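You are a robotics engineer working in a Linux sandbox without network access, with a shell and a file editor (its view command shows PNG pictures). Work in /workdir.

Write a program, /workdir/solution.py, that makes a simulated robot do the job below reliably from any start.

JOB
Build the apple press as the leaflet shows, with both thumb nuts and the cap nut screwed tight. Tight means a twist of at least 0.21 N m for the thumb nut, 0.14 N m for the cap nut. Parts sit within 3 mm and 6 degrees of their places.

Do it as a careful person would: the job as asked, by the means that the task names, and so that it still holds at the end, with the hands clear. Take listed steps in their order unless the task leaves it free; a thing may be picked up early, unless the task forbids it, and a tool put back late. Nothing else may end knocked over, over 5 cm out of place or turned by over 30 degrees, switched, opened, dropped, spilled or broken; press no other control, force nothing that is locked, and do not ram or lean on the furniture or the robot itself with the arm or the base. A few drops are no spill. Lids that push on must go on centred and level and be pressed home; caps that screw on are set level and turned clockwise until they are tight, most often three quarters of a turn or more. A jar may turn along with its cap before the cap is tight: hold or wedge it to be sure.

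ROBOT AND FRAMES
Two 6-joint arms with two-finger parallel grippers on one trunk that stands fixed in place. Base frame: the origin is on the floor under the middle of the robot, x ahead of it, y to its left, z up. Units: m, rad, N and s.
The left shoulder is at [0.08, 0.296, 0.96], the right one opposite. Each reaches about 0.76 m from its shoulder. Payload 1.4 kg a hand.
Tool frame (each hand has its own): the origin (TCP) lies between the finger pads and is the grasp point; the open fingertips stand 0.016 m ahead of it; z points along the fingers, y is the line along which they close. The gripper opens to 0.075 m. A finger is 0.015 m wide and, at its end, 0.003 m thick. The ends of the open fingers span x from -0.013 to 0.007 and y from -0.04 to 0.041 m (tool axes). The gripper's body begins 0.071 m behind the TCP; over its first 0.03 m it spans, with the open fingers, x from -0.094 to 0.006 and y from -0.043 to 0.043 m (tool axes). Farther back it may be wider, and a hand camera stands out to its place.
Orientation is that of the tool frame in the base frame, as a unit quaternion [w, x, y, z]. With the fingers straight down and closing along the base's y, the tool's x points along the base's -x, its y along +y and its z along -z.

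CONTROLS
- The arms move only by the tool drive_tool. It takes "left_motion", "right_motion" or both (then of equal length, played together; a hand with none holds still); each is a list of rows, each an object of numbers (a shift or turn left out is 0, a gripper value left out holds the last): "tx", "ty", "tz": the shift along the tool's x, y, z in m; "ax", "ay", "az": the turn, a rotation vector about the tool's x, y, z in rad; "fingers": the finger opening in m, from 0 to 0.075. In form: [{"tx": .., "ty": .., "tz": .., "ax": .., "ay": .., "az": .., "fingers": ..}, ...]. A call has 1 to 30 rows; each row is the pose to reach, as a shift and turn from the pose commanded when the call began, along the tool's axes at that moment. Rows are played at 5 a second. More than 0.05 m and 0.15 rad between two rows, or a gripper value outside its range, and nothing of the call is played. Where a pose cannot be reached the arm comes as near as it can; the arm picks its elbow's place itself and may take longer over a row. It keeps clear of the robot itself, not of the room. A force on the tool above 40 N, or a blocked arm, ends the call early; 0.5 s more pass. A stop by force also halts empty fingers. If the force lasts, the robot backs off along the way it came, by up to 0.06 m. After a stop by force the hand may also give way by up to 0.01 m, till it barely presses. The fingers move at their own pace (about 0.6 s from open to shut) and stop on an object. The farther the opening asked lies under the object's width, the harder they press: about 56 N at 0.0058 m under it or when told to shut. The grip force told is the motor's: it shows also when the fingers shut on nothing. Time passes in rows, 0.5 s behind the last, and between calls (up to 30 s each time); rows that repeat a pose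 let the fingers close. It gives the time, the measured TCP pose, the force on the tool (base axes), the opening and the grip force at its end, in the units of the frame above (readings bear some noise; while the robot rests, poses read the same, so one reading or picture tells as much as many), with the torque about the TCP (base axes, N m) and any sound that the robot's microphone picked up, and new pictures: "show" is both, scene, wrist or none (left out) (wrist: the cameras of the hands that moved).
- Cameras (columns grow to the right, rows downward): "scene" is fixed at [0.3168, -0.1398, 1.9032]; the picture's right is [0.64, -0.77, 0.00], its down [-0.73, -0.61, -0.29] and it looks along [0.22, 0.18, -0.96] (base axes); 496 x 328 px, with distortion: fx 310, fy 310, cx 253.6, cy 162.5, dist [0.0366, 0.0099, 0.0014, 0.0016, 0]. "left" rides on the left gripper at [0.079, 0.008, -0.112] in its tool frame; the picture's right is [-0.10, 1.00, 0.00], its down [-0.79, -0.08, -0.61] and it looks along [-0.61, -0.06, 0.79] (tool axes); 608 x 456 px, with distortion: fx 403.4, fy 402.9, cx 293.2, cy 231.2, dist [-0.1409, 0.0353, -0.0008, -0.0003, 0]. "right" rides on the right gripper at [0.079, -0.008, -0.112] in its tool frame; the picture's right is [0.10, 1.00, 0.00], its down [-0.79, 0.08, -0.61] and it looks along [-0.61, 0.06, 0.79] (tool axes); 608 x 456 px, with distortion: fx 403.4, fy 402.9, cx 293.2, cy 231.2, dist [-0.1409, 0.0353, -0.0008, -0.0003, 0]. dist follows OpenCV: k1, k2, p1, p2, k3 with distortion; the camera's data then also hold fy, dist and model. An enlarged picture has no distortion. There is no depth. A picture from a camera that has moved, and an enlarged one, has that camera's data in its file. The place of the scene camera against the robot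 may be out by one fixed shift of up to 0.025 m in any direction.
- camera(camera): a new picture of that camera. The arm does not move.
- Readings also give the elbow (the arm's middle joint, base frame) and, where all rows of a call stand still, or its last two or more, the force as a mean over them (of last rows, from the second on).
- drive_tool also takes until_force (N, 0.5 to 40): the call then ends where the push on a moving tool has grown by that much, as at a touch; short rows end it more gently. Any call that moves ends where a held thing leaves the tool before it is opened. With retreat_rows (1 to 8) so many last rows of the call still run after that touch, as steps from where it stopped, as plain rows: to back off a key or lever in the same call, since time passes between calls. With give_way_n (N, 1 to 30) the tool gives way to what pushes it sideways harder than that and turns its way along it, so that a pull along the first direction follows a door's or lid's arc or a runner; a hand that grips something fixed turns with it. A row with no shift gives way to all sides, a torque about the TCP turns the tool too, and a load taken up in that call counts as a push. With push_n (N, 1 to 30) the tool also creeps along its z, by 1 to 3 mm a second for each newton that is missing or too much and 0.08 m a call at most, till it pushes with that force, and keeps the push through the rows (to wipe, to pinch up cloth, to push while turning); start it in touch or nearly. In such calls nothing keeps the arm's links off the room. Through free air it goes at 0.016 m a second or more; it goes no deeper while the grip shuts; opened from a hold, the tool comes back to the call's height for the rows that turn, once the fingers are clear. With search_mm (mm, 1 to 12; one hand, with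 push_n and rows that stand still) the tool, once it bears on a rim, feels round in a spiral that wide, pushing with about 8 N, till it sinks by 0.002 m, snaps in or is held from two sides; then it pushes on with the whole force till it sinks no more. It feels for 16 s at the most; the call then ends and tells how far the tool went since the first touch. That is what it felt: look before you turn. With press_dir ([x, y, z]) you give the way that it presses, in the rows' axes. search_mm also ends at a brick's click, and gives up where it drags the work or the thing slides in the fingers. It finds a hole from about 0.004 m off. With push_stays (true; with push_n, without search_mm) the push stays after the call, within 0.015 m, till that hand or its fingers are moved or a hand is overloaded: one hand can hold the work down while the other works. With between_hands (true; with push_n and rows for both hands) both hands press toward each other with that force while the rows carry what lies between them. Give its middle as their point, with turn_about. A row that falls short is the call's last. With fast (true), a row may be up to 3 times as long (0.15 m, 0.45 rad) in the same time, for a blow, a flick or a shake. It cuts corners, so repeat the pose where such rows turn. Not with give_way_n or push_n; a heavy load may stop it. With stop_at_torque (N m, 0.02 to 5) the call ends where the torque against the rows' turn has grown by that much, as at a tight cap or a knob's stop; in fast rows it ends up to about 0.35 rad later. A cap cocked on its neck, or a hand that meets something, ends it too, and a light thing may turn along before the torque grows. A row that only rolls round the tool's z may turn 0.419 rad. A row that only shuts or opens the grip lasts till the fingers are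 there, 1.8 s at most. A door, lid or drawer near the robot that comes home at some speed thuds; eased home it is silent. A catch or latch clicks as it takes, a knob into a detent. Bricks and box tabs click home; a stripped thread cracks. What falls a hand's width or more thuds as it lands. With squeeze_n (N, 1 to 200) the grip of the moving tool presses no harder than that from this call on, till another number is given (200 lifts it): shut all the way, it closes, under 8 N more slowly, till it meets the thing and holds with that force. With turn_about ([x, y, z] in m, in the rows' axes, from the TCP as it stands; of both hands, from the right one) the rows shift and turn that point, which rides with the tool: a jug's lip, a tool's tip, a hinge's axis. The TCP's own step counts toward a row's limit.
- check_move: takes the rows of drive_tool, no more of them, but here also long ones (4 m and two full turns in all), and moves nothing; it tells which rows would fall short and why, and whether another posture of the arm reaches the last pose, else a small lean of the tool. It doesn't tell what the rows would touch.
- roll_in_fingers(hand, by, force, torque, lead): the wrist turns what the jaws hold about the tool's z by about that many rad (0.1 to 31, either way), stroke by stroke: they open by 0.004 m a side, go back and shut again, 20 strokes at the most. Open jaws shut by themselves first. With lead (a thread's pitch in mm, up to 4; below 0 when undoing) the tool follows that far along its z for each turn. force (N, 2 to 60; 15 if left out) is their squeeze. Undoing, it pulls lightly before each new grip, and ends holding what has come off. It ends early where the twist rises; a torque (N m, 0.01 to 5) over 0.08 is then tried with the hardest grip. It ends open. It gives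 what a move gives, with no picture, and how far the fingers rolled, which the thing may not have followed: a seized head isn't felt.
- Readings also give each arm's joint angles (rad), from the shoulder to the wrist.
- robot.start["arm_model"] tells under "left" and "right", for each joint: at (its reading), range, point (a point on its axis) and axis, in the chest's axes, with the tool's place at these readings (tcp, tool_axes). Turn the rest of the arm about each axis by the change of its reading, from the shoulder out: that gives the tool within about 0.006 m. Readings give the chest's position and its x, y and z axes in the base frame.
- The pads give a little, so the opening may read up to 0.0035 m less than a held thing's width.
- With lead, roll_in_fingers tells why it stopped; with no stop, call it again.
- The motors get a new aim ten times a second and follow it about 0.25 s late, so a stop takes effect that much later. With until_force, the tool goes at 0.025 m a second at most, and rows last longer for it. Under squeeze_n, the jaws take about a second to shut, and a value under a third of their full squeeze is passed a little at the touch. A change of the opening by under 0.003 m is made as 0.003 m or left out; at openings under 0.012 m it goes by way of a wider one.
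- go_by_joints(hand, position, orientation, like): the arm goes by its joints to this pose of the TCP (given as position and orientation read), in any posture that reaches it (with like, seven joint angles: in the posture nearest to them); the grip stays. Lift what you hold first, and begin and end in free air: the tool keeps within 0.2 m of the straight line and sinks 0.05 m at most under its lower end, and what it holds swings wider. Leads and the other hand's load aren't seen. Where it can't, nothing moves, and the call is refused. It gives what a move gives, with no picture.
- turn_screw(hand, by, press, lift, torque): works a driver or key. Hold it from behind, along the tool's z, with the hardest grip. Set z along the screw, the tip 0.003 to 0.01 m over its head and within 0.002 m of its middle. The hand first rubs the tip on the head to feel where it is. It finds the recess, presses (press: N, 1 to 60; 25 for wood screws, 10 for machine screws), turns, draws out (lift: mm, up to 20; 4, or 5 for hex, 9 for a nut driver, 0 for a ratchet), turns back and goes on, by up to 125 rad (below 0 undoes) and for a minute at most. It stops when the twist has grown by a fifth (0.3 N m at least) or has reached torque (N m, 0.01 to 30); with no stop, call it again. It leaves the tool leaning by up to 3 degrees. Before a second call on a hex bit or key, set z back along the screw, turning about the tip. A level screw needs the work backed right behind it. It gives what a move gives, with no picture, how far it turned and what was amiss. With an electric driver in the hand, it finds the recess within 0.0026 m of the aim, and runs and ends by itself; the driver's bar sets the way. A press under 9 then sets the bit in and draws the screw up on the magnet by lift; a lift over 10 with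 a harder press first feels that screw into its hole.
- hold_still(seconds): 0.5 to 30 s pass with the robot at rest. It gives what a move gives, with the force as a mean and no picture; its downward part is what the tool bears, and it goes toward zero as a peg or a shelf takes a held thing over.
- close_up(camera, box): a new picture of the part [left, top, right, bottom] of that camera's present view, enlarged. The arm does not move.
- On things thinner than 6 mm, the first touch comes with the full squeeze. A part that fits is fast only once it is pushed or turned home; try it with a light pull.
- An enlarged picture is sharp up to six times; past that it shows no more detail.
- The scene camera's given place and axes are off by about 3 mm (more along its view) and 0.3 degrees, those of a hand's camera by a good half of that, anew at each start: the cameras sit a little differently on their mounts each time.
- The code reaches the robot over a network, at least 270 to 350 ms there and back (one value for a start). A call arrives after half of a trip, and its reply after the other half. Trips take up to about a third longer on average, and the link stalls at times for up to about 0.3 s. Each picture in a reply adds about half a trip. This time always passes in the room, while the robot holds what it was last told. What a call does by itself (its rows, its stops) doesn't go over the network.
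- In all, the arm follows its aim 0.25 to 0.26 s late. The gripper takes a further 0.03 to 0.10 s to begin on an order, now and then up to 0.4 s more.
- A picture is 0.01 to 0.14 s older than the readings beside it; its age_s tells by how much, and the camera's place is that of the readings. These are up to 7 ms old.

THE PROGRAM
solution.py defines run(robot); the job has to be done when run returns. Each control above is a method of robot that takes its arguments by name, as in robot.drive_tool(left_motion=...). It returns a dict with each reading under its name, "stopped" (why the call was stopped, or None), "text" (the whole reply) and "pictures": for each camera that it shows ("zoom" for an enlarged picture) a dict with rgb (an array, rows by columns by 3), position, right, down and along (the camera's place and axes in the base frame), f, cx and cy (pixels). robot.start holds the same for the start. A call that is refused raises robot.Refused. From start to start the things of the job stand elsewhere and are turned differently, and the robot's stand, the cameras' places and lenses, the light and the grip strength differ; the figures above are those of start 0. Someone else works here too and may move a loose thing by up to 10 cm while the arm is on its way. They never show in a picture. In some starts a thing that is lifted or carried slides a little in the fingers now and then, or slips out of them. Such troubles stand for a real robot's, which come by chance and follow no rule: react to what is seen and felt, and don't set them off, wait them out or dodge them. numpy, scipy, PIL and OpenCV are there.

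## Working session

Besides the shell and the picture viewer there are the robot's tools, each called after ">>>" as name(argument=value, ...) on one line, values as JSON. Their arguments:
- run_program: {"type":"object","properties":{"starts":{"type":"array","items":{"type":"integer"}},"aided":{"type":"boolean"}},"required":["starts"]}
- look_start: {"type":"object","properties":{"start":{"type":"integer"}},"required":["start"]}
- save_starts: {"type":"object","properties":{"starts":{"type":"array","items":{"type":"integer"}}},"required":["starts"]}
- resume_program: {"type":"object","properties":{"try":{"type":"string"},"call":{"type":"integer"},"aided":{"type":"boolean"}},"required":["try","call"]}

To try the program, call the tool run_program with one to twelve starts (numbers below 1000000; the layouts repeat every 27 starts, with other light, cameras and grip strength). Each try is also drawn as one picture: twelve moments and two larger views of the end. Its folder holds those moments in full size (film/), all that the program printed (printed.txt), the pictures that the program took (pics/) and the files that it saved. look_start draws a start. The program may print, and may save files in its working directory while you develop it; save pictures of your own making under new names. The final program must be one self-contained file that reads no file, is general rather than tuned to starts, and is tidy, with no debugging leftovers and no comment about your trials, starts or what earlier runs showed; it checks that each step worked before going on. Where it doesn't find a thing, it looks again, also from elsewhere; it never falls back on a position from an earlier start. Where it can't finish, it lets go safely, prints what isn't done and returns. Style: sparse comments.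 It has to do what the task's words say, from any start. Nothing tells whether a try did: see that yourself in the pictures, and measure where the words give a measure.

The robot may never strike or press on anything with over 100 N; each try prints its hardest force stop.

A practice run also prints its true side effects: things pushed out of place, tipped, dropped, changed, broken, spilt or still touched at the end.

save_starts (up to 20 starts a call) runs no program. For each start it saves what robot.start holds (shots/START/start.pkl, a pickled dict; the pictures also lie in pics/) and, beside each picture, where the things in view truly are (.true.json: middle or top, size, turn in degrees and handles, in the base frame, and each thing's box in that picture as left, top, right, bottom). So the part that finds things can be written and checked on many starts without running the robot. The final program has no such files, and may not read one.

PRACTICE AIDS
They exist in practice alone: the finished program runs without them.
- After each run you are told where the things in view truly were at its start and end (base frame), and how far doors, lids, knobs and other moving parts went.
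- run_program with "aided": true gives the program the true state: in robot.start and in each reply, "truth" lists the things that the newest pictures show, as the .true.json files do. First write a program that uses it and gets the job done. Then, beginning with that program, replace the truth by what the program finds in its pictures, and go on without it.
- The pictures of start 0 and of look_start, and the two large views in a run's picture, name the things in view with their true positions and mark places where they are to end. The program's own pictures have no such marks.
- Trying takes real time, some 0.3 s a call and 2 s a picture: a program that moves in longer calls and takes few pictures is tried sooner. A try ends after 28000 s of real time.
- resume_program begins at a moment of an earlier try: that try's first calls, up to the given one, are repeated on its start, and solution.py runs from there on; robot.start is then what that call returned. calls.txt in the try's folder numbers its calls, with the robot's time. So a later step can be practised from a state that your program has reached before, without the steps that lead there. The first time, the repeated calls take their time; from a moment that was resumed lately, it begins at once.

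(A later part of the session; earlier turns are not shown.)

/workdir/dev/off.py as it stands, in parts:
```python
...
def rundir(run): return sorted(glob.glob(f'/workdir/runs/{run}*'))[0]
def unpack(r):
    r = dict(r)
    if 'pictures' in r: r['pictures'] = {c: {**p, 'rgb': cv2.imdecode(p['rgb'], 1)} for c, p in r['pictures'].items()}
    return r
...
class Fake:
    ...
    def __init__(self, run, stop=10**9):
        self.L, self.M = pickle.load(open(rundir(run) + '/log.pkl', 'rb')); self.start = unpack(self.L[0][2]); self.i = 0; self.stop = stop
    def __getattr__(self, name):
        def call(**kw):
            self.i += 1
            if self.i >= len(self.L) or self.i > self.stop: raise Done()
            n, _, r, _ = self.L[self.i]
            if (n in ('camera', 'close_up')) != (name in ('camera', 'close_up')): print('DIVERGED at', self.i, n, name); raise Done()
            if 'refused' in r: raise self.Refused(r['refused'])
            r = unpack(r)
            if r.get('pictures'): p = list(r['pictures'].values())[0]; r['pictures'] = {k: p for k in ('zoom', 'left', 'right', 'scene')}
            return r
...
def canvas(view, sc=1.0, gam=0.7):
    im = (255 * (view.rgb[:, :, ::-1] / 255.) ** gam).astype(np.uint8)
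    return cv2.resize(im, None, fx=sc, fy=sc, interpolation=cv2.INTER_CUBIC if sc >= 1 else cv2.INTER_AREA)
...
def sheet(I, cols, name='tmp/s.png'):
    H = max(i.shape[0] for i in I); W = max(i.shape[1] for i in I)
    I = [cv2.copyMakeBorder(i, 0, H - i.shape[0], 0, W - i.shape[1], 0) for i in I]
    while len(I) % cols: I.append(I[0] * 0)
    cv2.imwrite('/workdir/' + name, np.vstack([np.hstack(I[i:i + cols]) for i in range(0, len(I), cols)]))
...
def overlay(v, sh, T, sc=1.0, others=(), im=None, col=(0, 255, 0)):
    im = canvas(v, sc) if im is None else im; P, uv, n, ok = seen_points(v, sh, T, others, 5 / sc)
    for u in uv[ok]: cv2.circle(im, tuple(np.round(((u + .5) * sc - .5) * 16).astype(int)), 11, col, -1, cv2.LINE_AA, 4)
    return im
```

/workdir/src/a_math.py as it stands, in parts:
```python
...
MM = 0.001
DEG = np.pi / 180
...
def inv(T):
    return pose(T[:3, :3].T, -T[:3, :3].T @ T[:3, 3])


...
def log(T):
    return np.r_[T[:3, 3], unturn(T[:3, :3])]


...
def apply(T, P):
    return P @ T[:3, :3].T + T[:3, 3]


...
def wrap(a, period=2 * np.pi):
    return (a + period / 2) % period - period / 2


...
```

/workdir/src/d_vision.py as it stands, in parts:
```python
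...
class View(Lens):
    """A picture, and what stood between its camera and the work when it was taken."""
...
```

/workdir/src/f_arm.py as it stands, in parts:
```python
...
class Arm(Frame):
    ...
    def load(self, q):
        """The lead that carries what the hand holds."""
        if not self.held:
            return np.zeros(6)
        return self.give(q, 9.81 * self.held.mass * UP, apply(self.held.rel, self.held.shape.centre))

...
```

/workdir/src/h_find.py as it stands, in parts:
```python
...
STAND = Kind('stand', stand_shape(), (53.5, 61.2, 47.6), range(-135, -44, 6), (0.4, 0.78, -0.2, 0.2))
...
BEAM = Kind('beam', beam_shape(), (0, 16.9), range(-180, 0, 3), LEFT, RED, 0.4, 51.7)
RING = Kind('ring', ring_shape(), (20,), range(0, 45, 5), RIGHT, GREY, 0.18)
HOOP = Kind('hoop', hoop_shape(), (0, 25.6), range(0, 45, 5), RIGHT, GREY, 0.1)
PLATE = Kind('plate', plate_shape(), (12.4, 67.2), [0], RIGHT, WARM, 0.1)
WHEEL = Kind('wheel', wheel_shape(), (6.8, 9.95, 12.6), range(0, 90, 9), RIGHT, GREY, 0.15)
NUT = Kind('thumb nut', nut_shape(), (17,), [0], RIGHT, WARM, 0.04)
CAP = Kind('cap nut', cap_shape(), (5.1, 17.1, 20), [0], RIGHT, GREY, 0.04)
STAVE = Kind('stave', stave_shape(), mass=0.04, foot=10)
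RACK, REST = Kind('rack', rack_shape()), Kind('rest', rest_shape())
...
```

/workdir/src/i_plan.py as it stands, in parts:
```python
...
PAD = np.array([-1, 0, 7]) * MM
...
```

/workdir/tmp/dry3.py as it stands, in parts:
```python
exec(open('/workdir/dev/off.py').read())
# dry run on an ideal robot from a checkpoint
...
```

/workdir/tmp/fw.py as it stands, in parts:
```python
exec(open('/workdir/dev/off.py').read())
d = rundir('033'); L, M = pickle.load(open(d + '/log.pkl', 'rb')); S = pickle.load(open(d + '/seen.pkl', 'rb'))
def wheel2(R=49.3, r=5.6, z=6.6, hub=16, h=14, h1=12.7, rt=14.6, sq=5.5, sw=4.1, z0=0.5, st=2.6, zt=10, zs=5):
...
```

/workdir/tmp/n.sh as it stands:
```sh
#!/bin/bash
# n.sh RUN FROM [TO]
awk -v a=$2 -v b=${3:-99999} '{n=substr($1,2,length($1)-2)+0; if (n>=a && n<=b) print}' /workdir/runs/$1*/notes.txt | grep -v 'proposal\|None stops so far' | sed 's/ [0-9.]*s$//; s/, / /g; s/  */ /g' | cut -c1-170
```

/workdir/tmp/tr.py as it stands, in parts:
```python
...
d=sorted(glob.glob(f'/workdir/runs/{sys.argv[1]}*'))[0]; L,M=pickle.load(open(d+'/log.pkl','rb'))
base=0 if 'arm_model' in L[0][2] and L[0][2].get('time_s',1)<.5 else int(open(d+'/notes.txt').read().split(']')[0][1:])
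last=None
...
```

```bash
cd /workdir && cat > tmp/ov.py <<'EOF'
# ov.py RUN calls cols scale [names] : pictures with the fitted edges of the last observation of each body
import sys
exec(open('/workdir/dev/off.py').read())
d = rundir(sys.argv[1]); L, M = pickle.load(open(d + '/log.pkl', 'rb')); S = pickle.load(open(d + '/seen.pkl', 'rb'))
calls = [int(c) for c in sys.argv[2].split(',')]; cols = int(sys.argv[3]); sc = float(sys.argv[4]); names = sys.argv[5].split(',') if len(sys.argv) > 5 else None
first = min(s['n'] for s in S); base = 0
if 'arm_model' not in L[0][2] or len(L) - 1 < max(s['n'] for s in S): base = int(open(d + '/notes.txt').read().split(']')[0][1:])
KN = {k.name: k for k in (STAND, BEAM, RING, HOOP, PLATE, WHEEL, NUT, CAP, STAVE, RACK)}
I = []
for c in calls:
    p = list(unpack(L[c - base][2])['pictures'].values())[0]; v = View(p, None); im = canvas(v, sc); cam = L[c - base][1].get('camera')
    nxt = L[c + 1 - base] if c + 1 - base < len(L) else ('', {})
    ns = (c, c + 1) if nxt[0] in ('camera', 'close_up') and nxt[1].get('camera') != cam else (c,)
    for s in S:
        if s['n'] in ns and s['cam'] == cam and (names is None or s['body'] in names) and s['count'] >= 12 and 'hand' not in s['body']:
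            v.T = s['camT']; v.hand = s['hands']; kind = ([k for k, T, me in s['all'] if me] + [KN[s['body']]])[0]
            overlay(v, kind.shape, s['T'], sc, [(k.shape, T) for k, T, me in s['all'] if not me], im, (0, 255, 0) if s['good'] else (0, 0, 255))
    if cam != 'scene': im = np.ascontiguousarray(im[::-1, ::-1])
    cv2.putText(im, str(c), (5, 20), 0, 0.7, (255, 255, 0), 2); I.append(im)
sheet(I, cols)
EOF
python tmp/ov.py 034_start47 567,572 2 1.3 "cap nut" && cp tmp/s.png tmp/s1.png && python tmp/ov.py 034_start28 622,645 2 1.3 && cp tmp/s.png tmp/s2.png; sed -n 60,115p dev/off.py
```

```text
    with contextlib.redirect_stdout(io.StringIO()): replay(run_)
    Eyes.shoot = old
    return V, W[0]
def seen_points(v, sh, T, others=(), px=5):
    eye = inv(T)[:3, 3]; P, D = sh.outline(eye, px * norm(eye - sh.centre) / v.f[0]); C = apply(T, P); uv = v.pixels(C)
    ok = v.inside(uv) & (C[:, 2] > 0.02); i = np.flatnonzero(ok); ok[i] = ~sh.hides(P[i], eye)
    for o, To in list(v.hand) + list(others):
        To = inv(To) @ v.T; i = np.flatnonzero(ok); ok[i] = ~o.hides(apply(To, C[i]), To[:3, 3], 0.3 * MM)
    t = v.pixels(apply(T, P + 1e-4 * D)) - uv; t /= norm(t)[:, None] + 1e-12
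    return P, uv, np.c_[t[:, 1], -t[:, 0]], ok
def fit_dims(make, views, B, free, par={}, sched=(10, 7, 5, 3, 2, 1.5, 1.2), others=(), body_sd=(5, .3, .05, 3), view_sd=(0.7, 0.1), wp=0.2):
    par = {**{k: p.default for k, p in inspect.signature(make).parameters.items()}, **par}; p0 = dict(par); nf = len(free); nv = len(views)
    X = np.zeros(6 + 6 * nv); Lw = np.r_[np.full(nf, wp), 1 / np.diag(spread(*body_sd)), np.tile(1 / np.diag(spread(view_sd[0], view_sd[0], view_sd[1], view_sd[1])), nv)] * 8
    def Tof(X, m): return exp(X[6 + 6 * m:12 + 6 * m]) @ inv(views[m].T) @ B @ exp(X[:6])
    div = Shape._divide
    for sig in sched:
        sh = make(**par); shs = [make(**{**par, k: par[k] + 0.02}) for k in free]; Js = []; pos = []; st = []
        for m, v in enumerate(views):
            T = Tof(X, m); rec = []
            def d1(l, s): rec.append(div(l, s)); return rec[-1]
            Shape._divide = staticmethod(d1); P, uv, n, ok = seen_points(v, sh, T, others); J = np.zeros((len(P), nf + len(X))); eye = inv(T)[:3, 3]
            for k, s2 in enumerate(shs):
                it = iter(rec); Shape._divide = staticmethod(lambda l, s: next(it)); P2 = s2.outline(eye, 5 * norm(eye - sh.centre) / v.f[0])[0]
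                if len(P2) == len(P): J[:, k] = ((v.pixels(apply(T, P2)) - uv) * n).sum(1) / 0.02
            Shape._divide = staticmethod(div)
            for k in list(range(6)) + list(range(6 + 6 * m, 12 + 6 * m)):
                X2 = X.copy(); X2[k] += 1e-5; J[:, nf + k] = ((v.pixels(apply(Tof(X2, m), P)) - uv) * n).sum(1) / 1e-5
            a, b = v.peaks(uv[ok], n[ok], 31); Js.append(J[ok]); pos.append(a); st.append(b)
        J = np.vstack(Js); pos = np.vstack(pos); a = np.vstack(st); x = np.zeros(J.shape[1]); off = np.r_[[par[k] - p0[k] for k in free], X]
        for it in range(8):
            w = a * np.exp(-.5 * ((pos - (J @ x)[:, None]) / sig) ** 2); Wt = w.sum(1); r = (w * pos).sum(1) / (Wt + 1e-9); Wt = Wt / (Wt + .15) / sig ** 2
            H = (J.T * Wt) @ J + np.diag(Lw); x = np.linalg.solve(H, (J.T * Wt) @ r - Lw * off)
        for k, key in enumerate(free): par[key] += x[k]
        X += x[nf:]
    sd = np.sqrt(np.diag(np.linalg.inv(H)) * 8)
    print(' '.join(f'{k}={par[k]:.2f}({sd[i]:.2f})' for i, k in enumerate(free)), 'inl', round(float((Wt * sig ** 2).mean()), 2), 'body', mmdeg(exp(X[:6])))
    return par, [Tof(X, m) for m in range(nv)], B @ exp(X[:6])
def overlay(v, sh, T, sc=1.0, others=(), im=None, col=(0, 255, 0)):
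    im = canvas(v, sc) if im is None else im; P, uv, n, ok = seen_points(v, sh, T, others, 5 / sc)
    for u in uv[ok]: cv2.circle(im, tuple(np.round(((u + .5) * sc - .5) * 16).astype(int)), 11, col, -1, cv2.LINE_AA, 4)
    return im
```

View /workdir/tmp/s1.png

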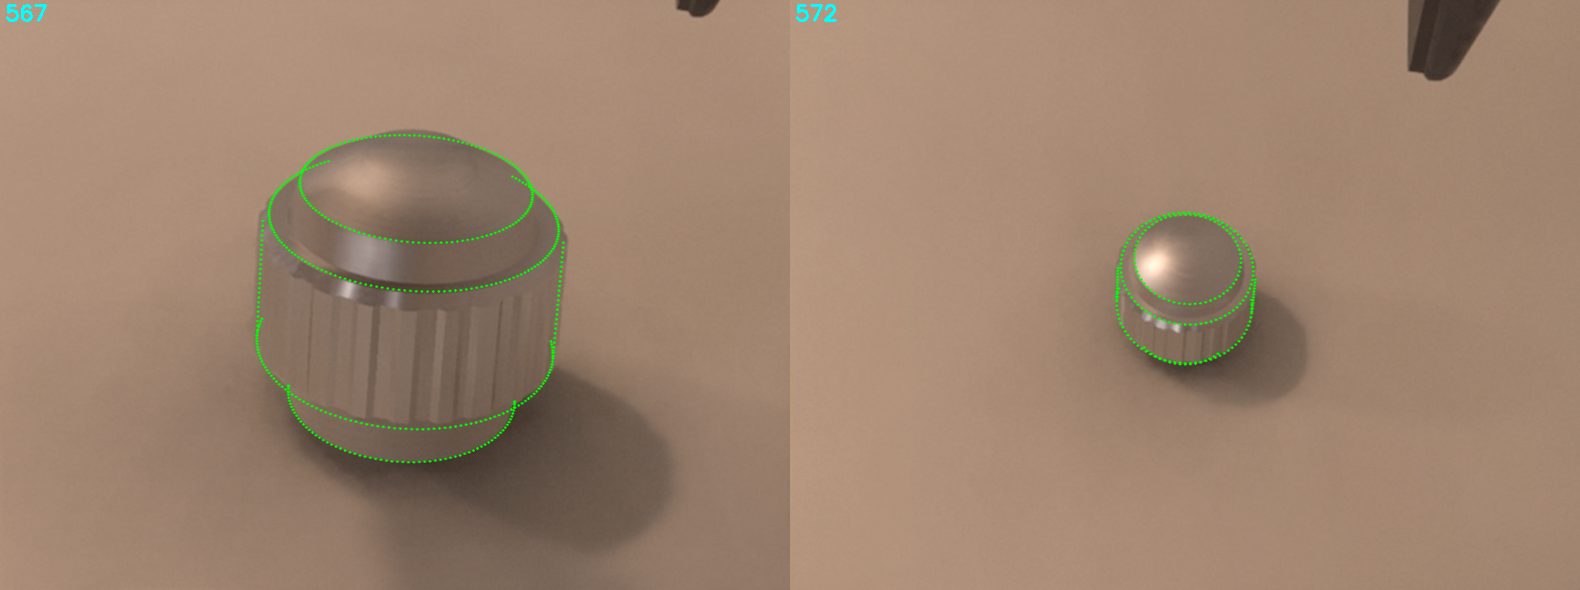

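View /workdir/tmp/s2.png

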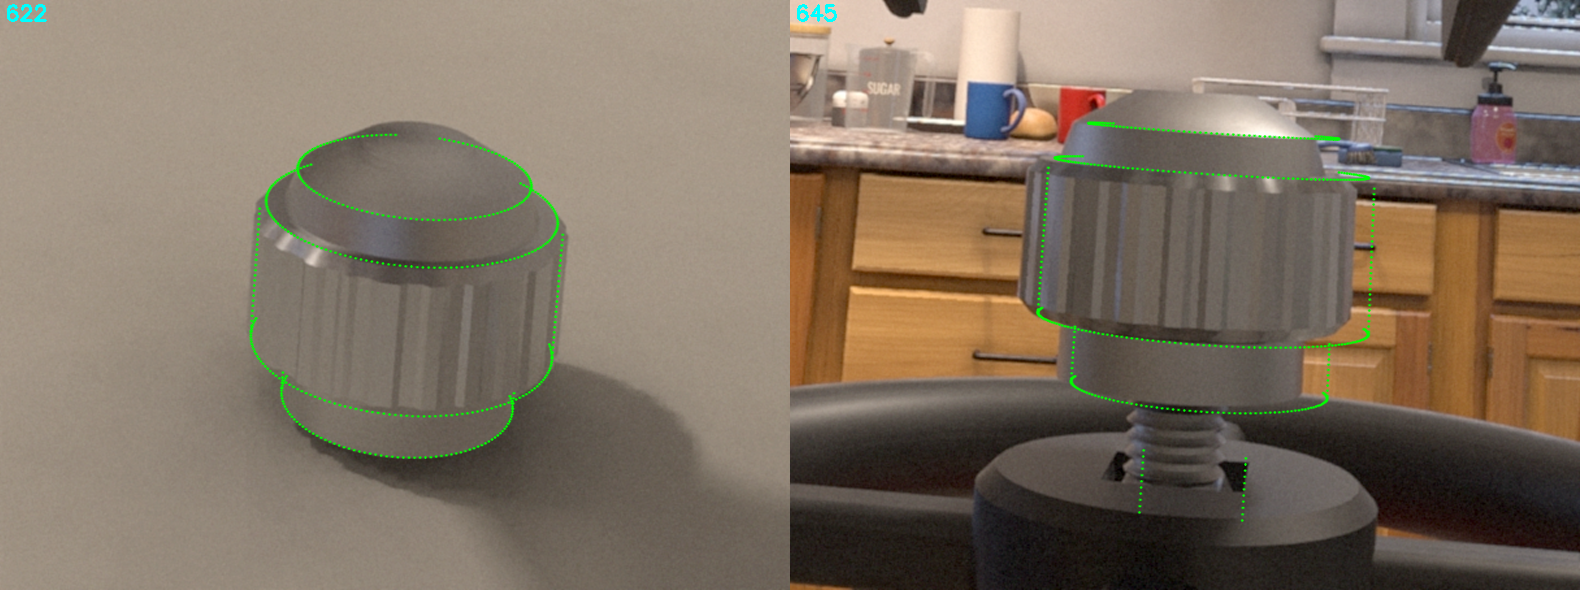

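```bash
cd /workdir && tmp/n.sh 034_start43 146 178 | cut -c1-150; python tmp/ov.py 034_start43 157,158,166,167 2 1.3 stave,ring
```

```text
[146] 314s see left f609 rack: n=329 q=0.78 s=1.8 ok [0.2 0.4 -0.6 -0.0 -0.0 -0.0]
[146] 314s see left f609 stave: n=270 q=0.77 s=1.9 ok [-0.1 -0.1 -0.0 -0.0 -0.0 0.0]
[147] 317s reach miss [-0.6 0.4 2. ] [0.0 -0.1 0.1]
[148] 318s closed 12.9 of 14.0 57.7
[151] 336s stand by -0.72 [np.float64(1.53) np.float64(1.49) np.float64(1.47) np.float64(0.49)]
[154] 340s see right f823 stand: n=363 q=0.77 s=0.8 ok [0.1 -0.9 -0.9 -0.1 -0.1 0.1]
[154] 340s see right f823 ring: n=422 q=0.81 s=1.8 ok [0.3 0.1 0.1 0.1 -0.1 0.0]
[154] 340s see left f520 stand: n=274 q=0.78 s=2.1 ok [-0.2 0.1 0.1 0.1 -0.0 0.2]
[154] 340s see left f520 ring: n=191 q=0.81 s=0.9 ok [0.2 0.0 0.0 -0.0 0.0 -0.0]
[154] 340s see right f823 stave: n=166 q=0.83 s=1.3 ok [-2.0 1.3 0.5 0.1 1.4 -2.2]
[154] 340s see left f520 stave: n=18 q=0.64 s=1.8 ok [1.4 -0.1 0.3 -0.1 -1.1 -0.2]
[154] 340s error [-9.0 -2.1 42.6 -0.2 0.0 -2.0] sd [0.592 0.152 0.193 0.106 0.369 0.457]
[158] 345s see right f877 stand: n=361 q=0.73 s=2.7 ok [0.4 0.4 0.0 0.0 -0.0 -0.1]
[158] 345s see right f877 ring: n=451 q=0.81 s=1.1 ok [0.0 -0.1 0.1 0.0 -0.0 0.0]
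[158] 345s see left f519 stand: n=282 q=0.78 s=1.1 ok [-0.1 -0.2 0.2 0.0 -0.0 -0.0]
[158] 345s see left f519 ring: n=181 q=0.82 s=0.4 ok [-0.0 -0.0 -0.0 -0.0 0.0 -0.0]
[158] 345s see right f877 stave: n=136 q=0.79 s=2.7 ok [-0.0 0.4 -0.2 0.1 0.1 -1.8]
[158] 345s see left f519 stave: n=202 q=0.49 s=2.9 BAD [-1.5 0.0 -0.4 0.0 1.0 0.6]
[158] 345s error [-2.9 4.1 31.3 1.2 0.9 -1.6] sd [0.748 0.129 0.205 0.105 0.484 0.36 ]
[158] 345s trim [-1.6 1.2 -0.0 0.1 0.3 -1.6] at 11.5
[159] 348s nudge [ 0. 0. 4.4 0. 5.1 26.2] [ 0. 0. 9.3 -0.4 3.9 24.9]
[159] 348s trim [0.5 -0.7 -0.0 -0.1 -0.3 -0.3] at 8.3
[160] 350s nudge [ 0. 0. -3.7 0. 0. -2.2] [ 0. -0. -7.3 -0.7 0.6 -5.9]
[160] 350s trim [-0.9 0.8 -0.0 0.1 -0.0 -0.6] at 10.9
[161] 352s nudge [0. 0. 4.3 0. 0. 5.4] [ 0. 0. -0.6 1.5 0. 6.2]
[161] 352s trim [-0.2 0.6 -0.0 0.0 -0.2 -0.3] at 10.9
[162] 354s swung to 11.8 0.5 [-0.2 0.7 18.8 0.0 -0.2 -0.3]
[163] 356s swung to 31.8 0.0 [-1.9 4.3 33.1 1.4 0.4 -0.3]
[167] 358s see right f868 stand: n=361 q=0.75 s=1.5 ok [0.2 0.3 0.0 -0.0 0.0 -0.0]
[167] 358s see right f868 ring: n=453 q=0.81 s=4.2 ok [-0.0 -1.0 0.1 0.0 -0.0 0.8]
[167] 358s see left f519 stand: n=266 q=0.77 s=1.8 ok [-0.2 0.0 0.5 0.1 -0.0 -0.0]
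[167] 358s see left f519 ring: n=184 q=0.79 s=0.4 ok [-0.0 0.0 0.0 -0.0 0.0 -0.0]
[167] 358s see right f868 stave: n=135 q=0.83 s=2.9 ok [-0.2 0.3 -0.1 -0.0 0.2 -1.7]
[167] 358s see left f519 stave: n=308 q=0.43 s=3.3 BAD [-0.4 -0.0 -0.3 0.0 -0.2 -0.0]
[167] 358s error [-2.4 2.9 31.6 1.1 0.5 -2.2] sd [0.793 0.152 0.213 0.111 0.521 0.351]
[167] 358s trim [-1.1 -0.1 -0.0 -0.0 -0.0 -2.2] at 11.8
[168] 362s nudge [ 0. 0. 0. 0. 3. 20.8] [ 0. 0. 2. -2.1 10.3 21.6]
[168] 362s trim [-1.7 -0.7 -0.0 -0.1 -0.2 -0.9] at 11.1
[169] 364s nudge [ 0. 0. 0. 0. -5.5 4.5] [ 0. 0.1 -3.3 2.9 -6.3 0.5]
[169] 364s trim [-0.1 -0.3 -0.0 -0.0 -0.5 -1.0] at 12.1
[170] 365s swung to 11.8 0.5 [-0.1 0.5 19.9 0.1 -0.5 -1.1]
[171] 367s swung to 31.8 0.0 [-1.7 4.4 36.6 1.7 0.2 -1.1]
[175] 370s see right f881 stand: n=362 q=0.76 s=0.8 ok [-0.1 0.1 0.1 0.0 -0.0 -0.0]
[175] 370s see right f881 ring: n=237 q=0.81 s=0.7 ok [0.1 0.0 0.0 0.0 -0.0 0.1]
[175] 370s see left f518 stand: n=266 q=0.78 s=1.7 ok [-0.4 -0.2 -0.8 -0.0 0.0 0.0]
[175] 370s see left f518 ring: n=187 q=0.76 s=1.1 ok [-0.2 0.0 0.0 -0.0 0.0 -0.1]
[175] 370s see right f881 stave: n=133 q=0.83 s=3.5 ok [-0.6 -0.4 0.3 -0.3 0.4 -2.1]
[175] 370s see left f518 stave: n=303 q=0.34 s=2.7 BAD [0.4 -0.1 0.1 -0.0 -0.7 -0.2]
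[175] 370s error [-2.0 1.4 31.3 0.7 0.6 -2.2] sd [0.807 0.156 0.217 0.114 0.534 0.35 ]
[175] 370s trim [-0.7 -1.5 -0.0 -0.4 0.1 -2.2] at 11.5
[176] 373s nudge [ 0. 0. -9.3 0. 6.5 34.3] [ 0.5 0. -6.3 0.6 8.4 35.6]
[176] 373s trim [0.3 -0.8 -0.0 -0.3 -0.5 -0.2] at 13.5
[177] 375s swung to 11.8 0.5 [-0.0 0.2 20.6 -0.1 -0.5 -0.3]
[178] 377s swung to 31.8 0.0 [-1.4 3.5 35.3 1.2 0.1 -0.3]
```

View /workdir/tmp/s.png

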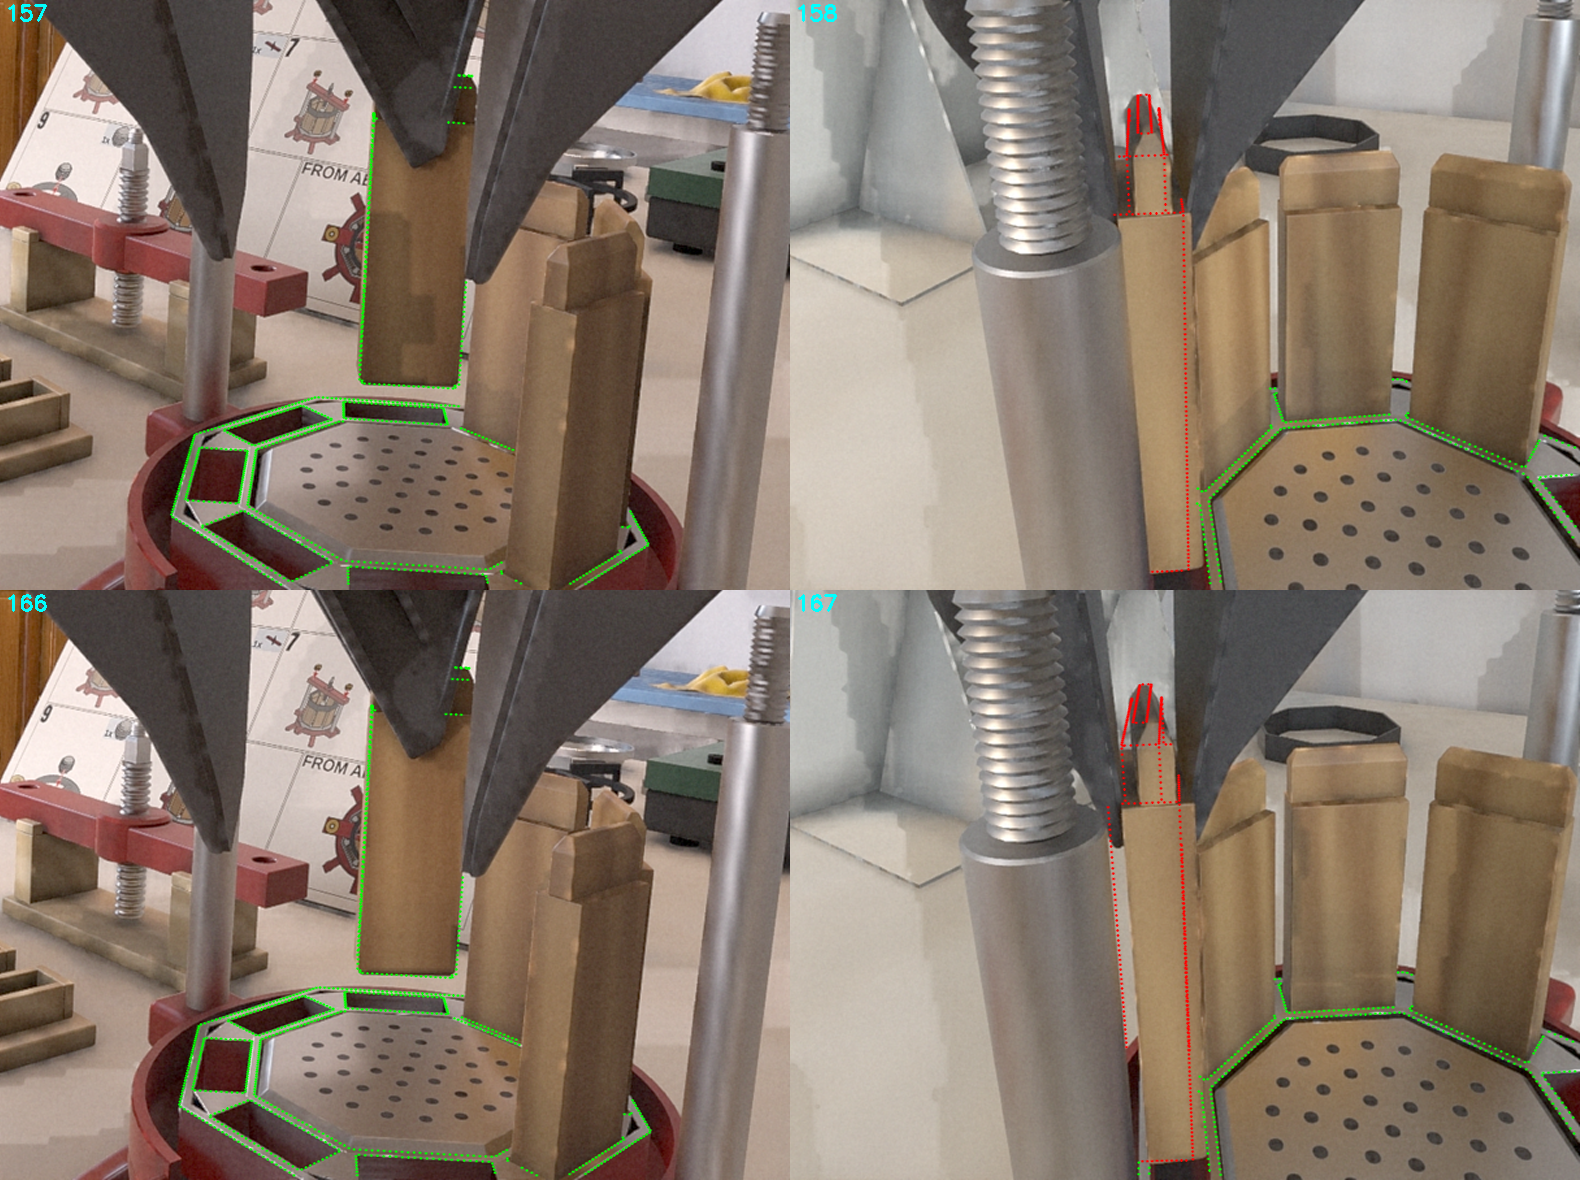

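```bash
cd /workdir && cat > tmp/st.py <<'EOF'
exec(open('/workdir/dev/off.py').read())
import collections
for run in ('034_start28','034_start34','034_start43','034_start47'):
    d = rundir(run); L, M = pickle.load(open(d + '/log.pkl', 'rb')); S = pickle.load(open(d + '/seen.pkl', 'rb'))
    t=collections.Counter(); n=collections.Counter()
    for name,k,r,dt in L: t[name]+=dt; n[name]+=1
    print(run,{k:(n[k],round(v)) for k,v in t.items()})
    out=[]
    for i,s in enumerate(S):
        if s['body']=='stave' and s['held']=='stave' and s['cam']=='left':
            B=[T for k,T,me in s['all'] if me][0]; H=s['hands'][0][1]; G=inv(B)@H
            y=G[:3,1]; k=np.argmax(abs(y)); y=y*np.sign(y[k])
            pad=apply(G,PAD)
            out.append((s['n'],s['id'],k,round(y[1-k]/DEG,1),round(y[2]/DEG,1),round(pad[k]/MM*np.sign(G[k,1]),1),round(s['q'],2),s['count']))
    last={}
    for o in out: last[o[1]]=o
    print([o[:1]+o[2:] for o in last.values()].__repr__().replace('np.float64','').replace('np.int64','').replace('(','').replace('))',' |').replace(')','').replace(',',''))
print([x for x in L[160][2]['truth']][:1] if isinstance(L[160][2]['truth'],list) else L[160][2]['truth'].keys())
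EOF
python tmp/st.py; sed -n 1,30p dev/off.py
```

```text
034_start28 {'start': (1, 0), 'camera': (34, 76), 'close_up': (203, 443), 'drive_tool': (476, 3046), 'go_by_joints': (17, 37)}
[81 1 0.1 -1.1 0.2 0.74 202 100 1 -0.3 -0.5 0.2 0.76 219 134 0 0.6 -0.0 0.4 0.75 276 156 0 0.7 0.2 0.4 0.72 299 181 0 -0.9 0.0 0.2 0.71 294 214 0 0.3 0.1 0.3 0.75 284 235 0 0.1 0.0 0.0 0.74 296 257 0 0.1 -0.5 0.1 0.74 246]
034_start34 {'start': (1, 0), 'camera': (20, 49), 'close_up': (163, 384), 'drive_tool': (452, 3173), 'go_by_joints': (12, 22)}
[91 1 0.3 -0.6 0.3 0.74 211 119 1 0.1 -0.2 0.3 0.72 217 145 0 -0.1 0.2 0.1 0.75 285 174 0 1.2 1.0 1.0 0.52 341 205 0 -0.2 0.3 0.1 0.77 296 233 0 -0.2 -0.2 0.2 0.71 290 256 0 -0.0 0.3 0.2 0.77 296 278 0 0.1 -0.2 0.3 0.76 257]
034_start43 {'start': (1, 0), 'camera': (30, 71), 'close_up': (187, 460), 'drive_tool': (356, 1694), 'go_by_joints': (5, 3)}
[82 1 0.2 -0.8 0.3 0.77 214 107 1 -0.6 -1.1 0.2 0.8 210 135 0 1.4 0.1 0.5 0.74 226 441 0 0.0 0.3 -0.0 0.73 293 338 0 22.0 0.8 -0.4 0.33 234 370 0 0.5 -0.2 0.2 0.68 257 462 0 0.0 0.5 0.2 0.73 285 486 0 0.1 -0.1 0.1 0.78 301]
034_start47 {'start': (1, 0), 'camera': (27, 61), 'close_up': (156, 356), 'drive_tool': (403, 2746), 'go_by_joints': (12, 25)}
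[95 1 0.1 -0.6 0.4 0.78 207 122 1 -1.0 -0.2 0.4 0.73 215 148 0 0.0 0.0 0.1 0.75 279 170 0 0.4 0.7 0.4 0.72 174 195 0 -0.1 -0.4 0.4 0.71 298 227 0 0.0 0.4 0.2 0.72 291 250 0 -0.2 0.0 0.1 0.76 299 273 0 -0.6 0.7 0.0 0.73 251]
[{'name': 'press stand', 'centre': [0.494, -0.011, 0.846], 'size': [0.228, 0.2, 0.212], 'yaw': -96.0, 'tilt': 0, 'foot_top_z': [0.74, 0.952]}]
# offline helpers: exec this after building
import glob, os, json, sys
__name__ = 'sol'
exec(compile(open('/workdir/solution.py').read(), '/workdir/solution.py', 'exec'))
def rundir(run): return sorted(glob.glob(f'/workdir/runs/{run}*'))[0]
def unpack(r):
    r = dict(r)
    if 'pictures' in r: r['pictures'] = {c: {**p, 'rgb': cv2.imdecode(p['rgb'], 1)} for c, p in r['pictures'].items()}
    return r
class Done(BaseException): pass
class Fake:
    fake = True
    class Refused(Exception): pass
    def __init__(self, run, stop=10**9):
        self.L, self.M = pickle.load(open(rundir(run) + '/log.pkl', 'rb')); self.start = unpack(self.L[0][2]); self.i = 0; self.stop = stop
    def __getattr__(self, name):
        def call(**kw):
            self.i += 1
            if self.i >= len(self.L) or self.i > self.stop: raise Done()
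            n, _, r, _ = self.L[self.i]
            if (n in ('camera', 'close_up')) != (name in ('camera', 'close_up')): print('DIVERGED at', self.i, n, name); raise Done()
            if 'refused' in r: raise self.Refused(r['refused'])
            r = unpack(r)
            if r.get('pictures'): p = list(r['pictures'].values())[0]; r['pictures'] = {k: p for k in ('zoom', 'left', 'right', 'scene')}
            return r
        return call
def replay(run_, stop=10**9):
    try: run(Fake(run_, stop))
    except Done: pass
def canvas(view, sc=1.0, gam=0.7):
```

```bash
cd /workdir && cat > tmp/st.py <<'EOF'
exec(open('/workdir/dev/off.py').read())
import collections
R=collections.defaultdict(list)
for d in sorted(glob.glob('runs/03*')+glob.glob('runs/02[4-9]*')):
    try: S = pickle.load(open(d + '/seen.pkl', 'rb'))
    except Exception as e: continue
    seq=collections.defaultdict(list)
    for i,s in enumerate(S):
        if s['held'] and s['body']==s['held'] and s['good'] and s['body']!='stave':
            B=[T for k,T,me in s['all'] if me][0]; H=s['hands'][s['cam']=='right'][1]; G=inv(B)@H
            y=G[:3,1]; pad=apply(G,PAD); a=np.arctan2(y[1],y[0]); lat=pad[:2]@y[:2]
            if s['body'] in('ring','hoop'): yaw=wrap(a,np.pi/4)/DEG; lat=abs(lat)-{'ring':.05715,'hoop':.06275}[s['body']]
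            else: yaw=0
            pitch=np.arcsin(abs(np.hypot(*G[:2,2])))/DEG
            seq[s['body'],s['id']].append((yaw,y[2]/DEG,lat/MM,wrap(pitch-10,7.5),pad[2]/MM))
    for (b,i),v in seq.items(): R[b].append((d[5:],np.round(v[0],1).tolist(),np.round(v[-1],1).tolist(),len(v)))
for b,v in R.items():
    print(b,'(yaw roll lateral pitch z) first, last')
    for x in v[-7:]: print('  ',*x)
EOF
python tmp/st.py
```

```text
ring (yaw roll lateral pitch z) first, last
   024_start0 [0.1, -0.2, -0.5, 0.2, 18.8] [0.1, -0.3, -0.3, 0.1, 18.9] 3
   024_start3 [-0.3, 0.1, -0.3, 0.0, 16.4] [-0.3, 0.1, -0.3, 0.1, 16.4] 3
   034_start28 [0.3, -0.3, -0.2, 0.1, 20.4] [0.3, -0.3, -0.3, 0.1, 20.3] 2
   034_start34 [0.0, -0.3, -0.2, -0.7, 19.5] [0.1, -0.3, -0.2, -0.7, 19.5] 2
   034_start43 [0.3, -0.1, -0.3, 0.3, 20.1] [0.3, -0.1, -0.3, 0.2, 19.9] 2
   034_start47 [0.0, -0.3, -0.3, 0.3, 21.1] [0.1, -0.2, -0.3, 0.3, 21.0] 2
hoop (yaw roll lateral pitch z) first, last
   027_start3 [0.3, 0.8, 0.5, 0.0, 26.1] [0.4, 0.8, 0.4, -0.1, 26.0] 3
   034_start28 [0.1, 0.9, 0.4, -0.2, 24.0] [0.3, 0.9, 0.2, -0.2, 24.1] 5
   034_start34 [-0.0, -1.1, 0.3, 0.4, 27.4] [0.2, -1.0, 0.1, 0.1, 27.2] 5
   034_start47 [0.2, 1.2, 0.1, 0.1, 27.0] [0.1, 1.3, 0.0, -0.3, 26.6] 5
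plate (yaw roll lateral pitch z) first, last
   027_start3 [0.0, -0.0, -0.3, 0.9, 61.0] [0.0, -0.1, -0.2, 0.8, 60.8] 3
   034_start28 [0.0, 0.4, -0.1, 0.1, 60.0] [0.0, 0.4, -0.1, 0.0, 60.1] 2
   034_start34 [0.0, 0.2, -0.1, 0.7, 62.6] [0.0, 0.2, -0.1, 0.6, 62.3] 3
   034_start47 [0.0, -0.0, -0.2, 0.0, 60.6] [0.0, 0.1, -0.1, 0.2, 60.3] 3
beam (yaw roll lateral pitch z) first, last
   027_start3 [0.0, 0.3, 0.3, 0.3, 33.1] [0.0, 0.2, 0.3, 0.4, 32.8] 3
   034_start28 [0.0, -0.0, 0.2, -0.5, 35.7] [0.0, -0.0, 0.2, -0.6, 35.7] 3
   034_start34 [0.0, 0.0, 0.2, -0.0, 33.1] [0.0, 0.1, 0.2, -0.2, 33.1] 3
   034_start47 [0.0, -0.1, 0.2, -0.4, 32.4] [0.0, -0.1, 0.2, -0.4, 32.4] 3
thumb nut (yaw roll lateral pitch z) first, last
   032_start3 [0.0, 0.3, -0.1, 0.4, 12.2] [0.0, 0.3, -0.0, 0.1, 12.0] 2
   034_start28 [0.0, 0.1, -0.0, -0.5, 12.5] [0.0, 0.0, -0.0, -0.8, 12.4] 2
   034_start28 [0.0, -0.6, 0.1, -0.1, 13.2] [0.0, -0.4, 0.1, -0.5, 13.5] 2
   034_start34 [0.0, 0.2, 0.0, -0.1, 13.8] [0.0, 0.2, -0.0, -0.1, 13.8] 2
   034_start34 [0.0, -0.2, -0.3, -0.8, 12.3] [0.0, -0.0, -0.3, -1.0, 12.3] 2
   034_start47 [0.0, 0.3, -0.0, -0.8, 12.6] [0.0, 0.3, 0.1, -0.7, 12.5] 2
   034_start47 [0.0, 0.4, 0.1, -0.8, 14.3] [0.0, 0.3, 0.1, -0.8, 14.4] 2
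wheel (yaw roll lateral pitch z) first, last
   033_start3 [0.0, 0.4, -0.2, 0.4, 13.9] [0.0, 0.3, -0.2, 0.3, 13.7] 4
   034_start28 [0.0, 0.1, -0.1, -0.2, 15.1] [0.0, 0.2, -0.1, -0.1, 15.1] 4
   034_start34 [0.0, 0.3, -0.2, 0.3, 14.2] [0.0, 0.2, -0.1, 0.3, 14.3] 4
   034_start47 [0.0, 0.1, -0.1, -0.2, 13.9] [0.0, 0.1, -0.1, -0.3, 13.8] 4
cap nut (yaw roll lateral pitch z) first, last
   033_start3 [0.0, 0.3, -0.1, 0.2, 11.5] [0.0, 0.1, -0.1, 0.2, 11.6] 3
   034_start28 [0.0, 0.1, -0.1, 0.2, 13.5] [0.0, 0.0, -0.1, -0.2, 13.5] 2
   034_start34 [0.0, 0.1, -0.1, 0.2, 13.1] [0.0, 0.0, -0.1, -0.2, 13.0] 2
```

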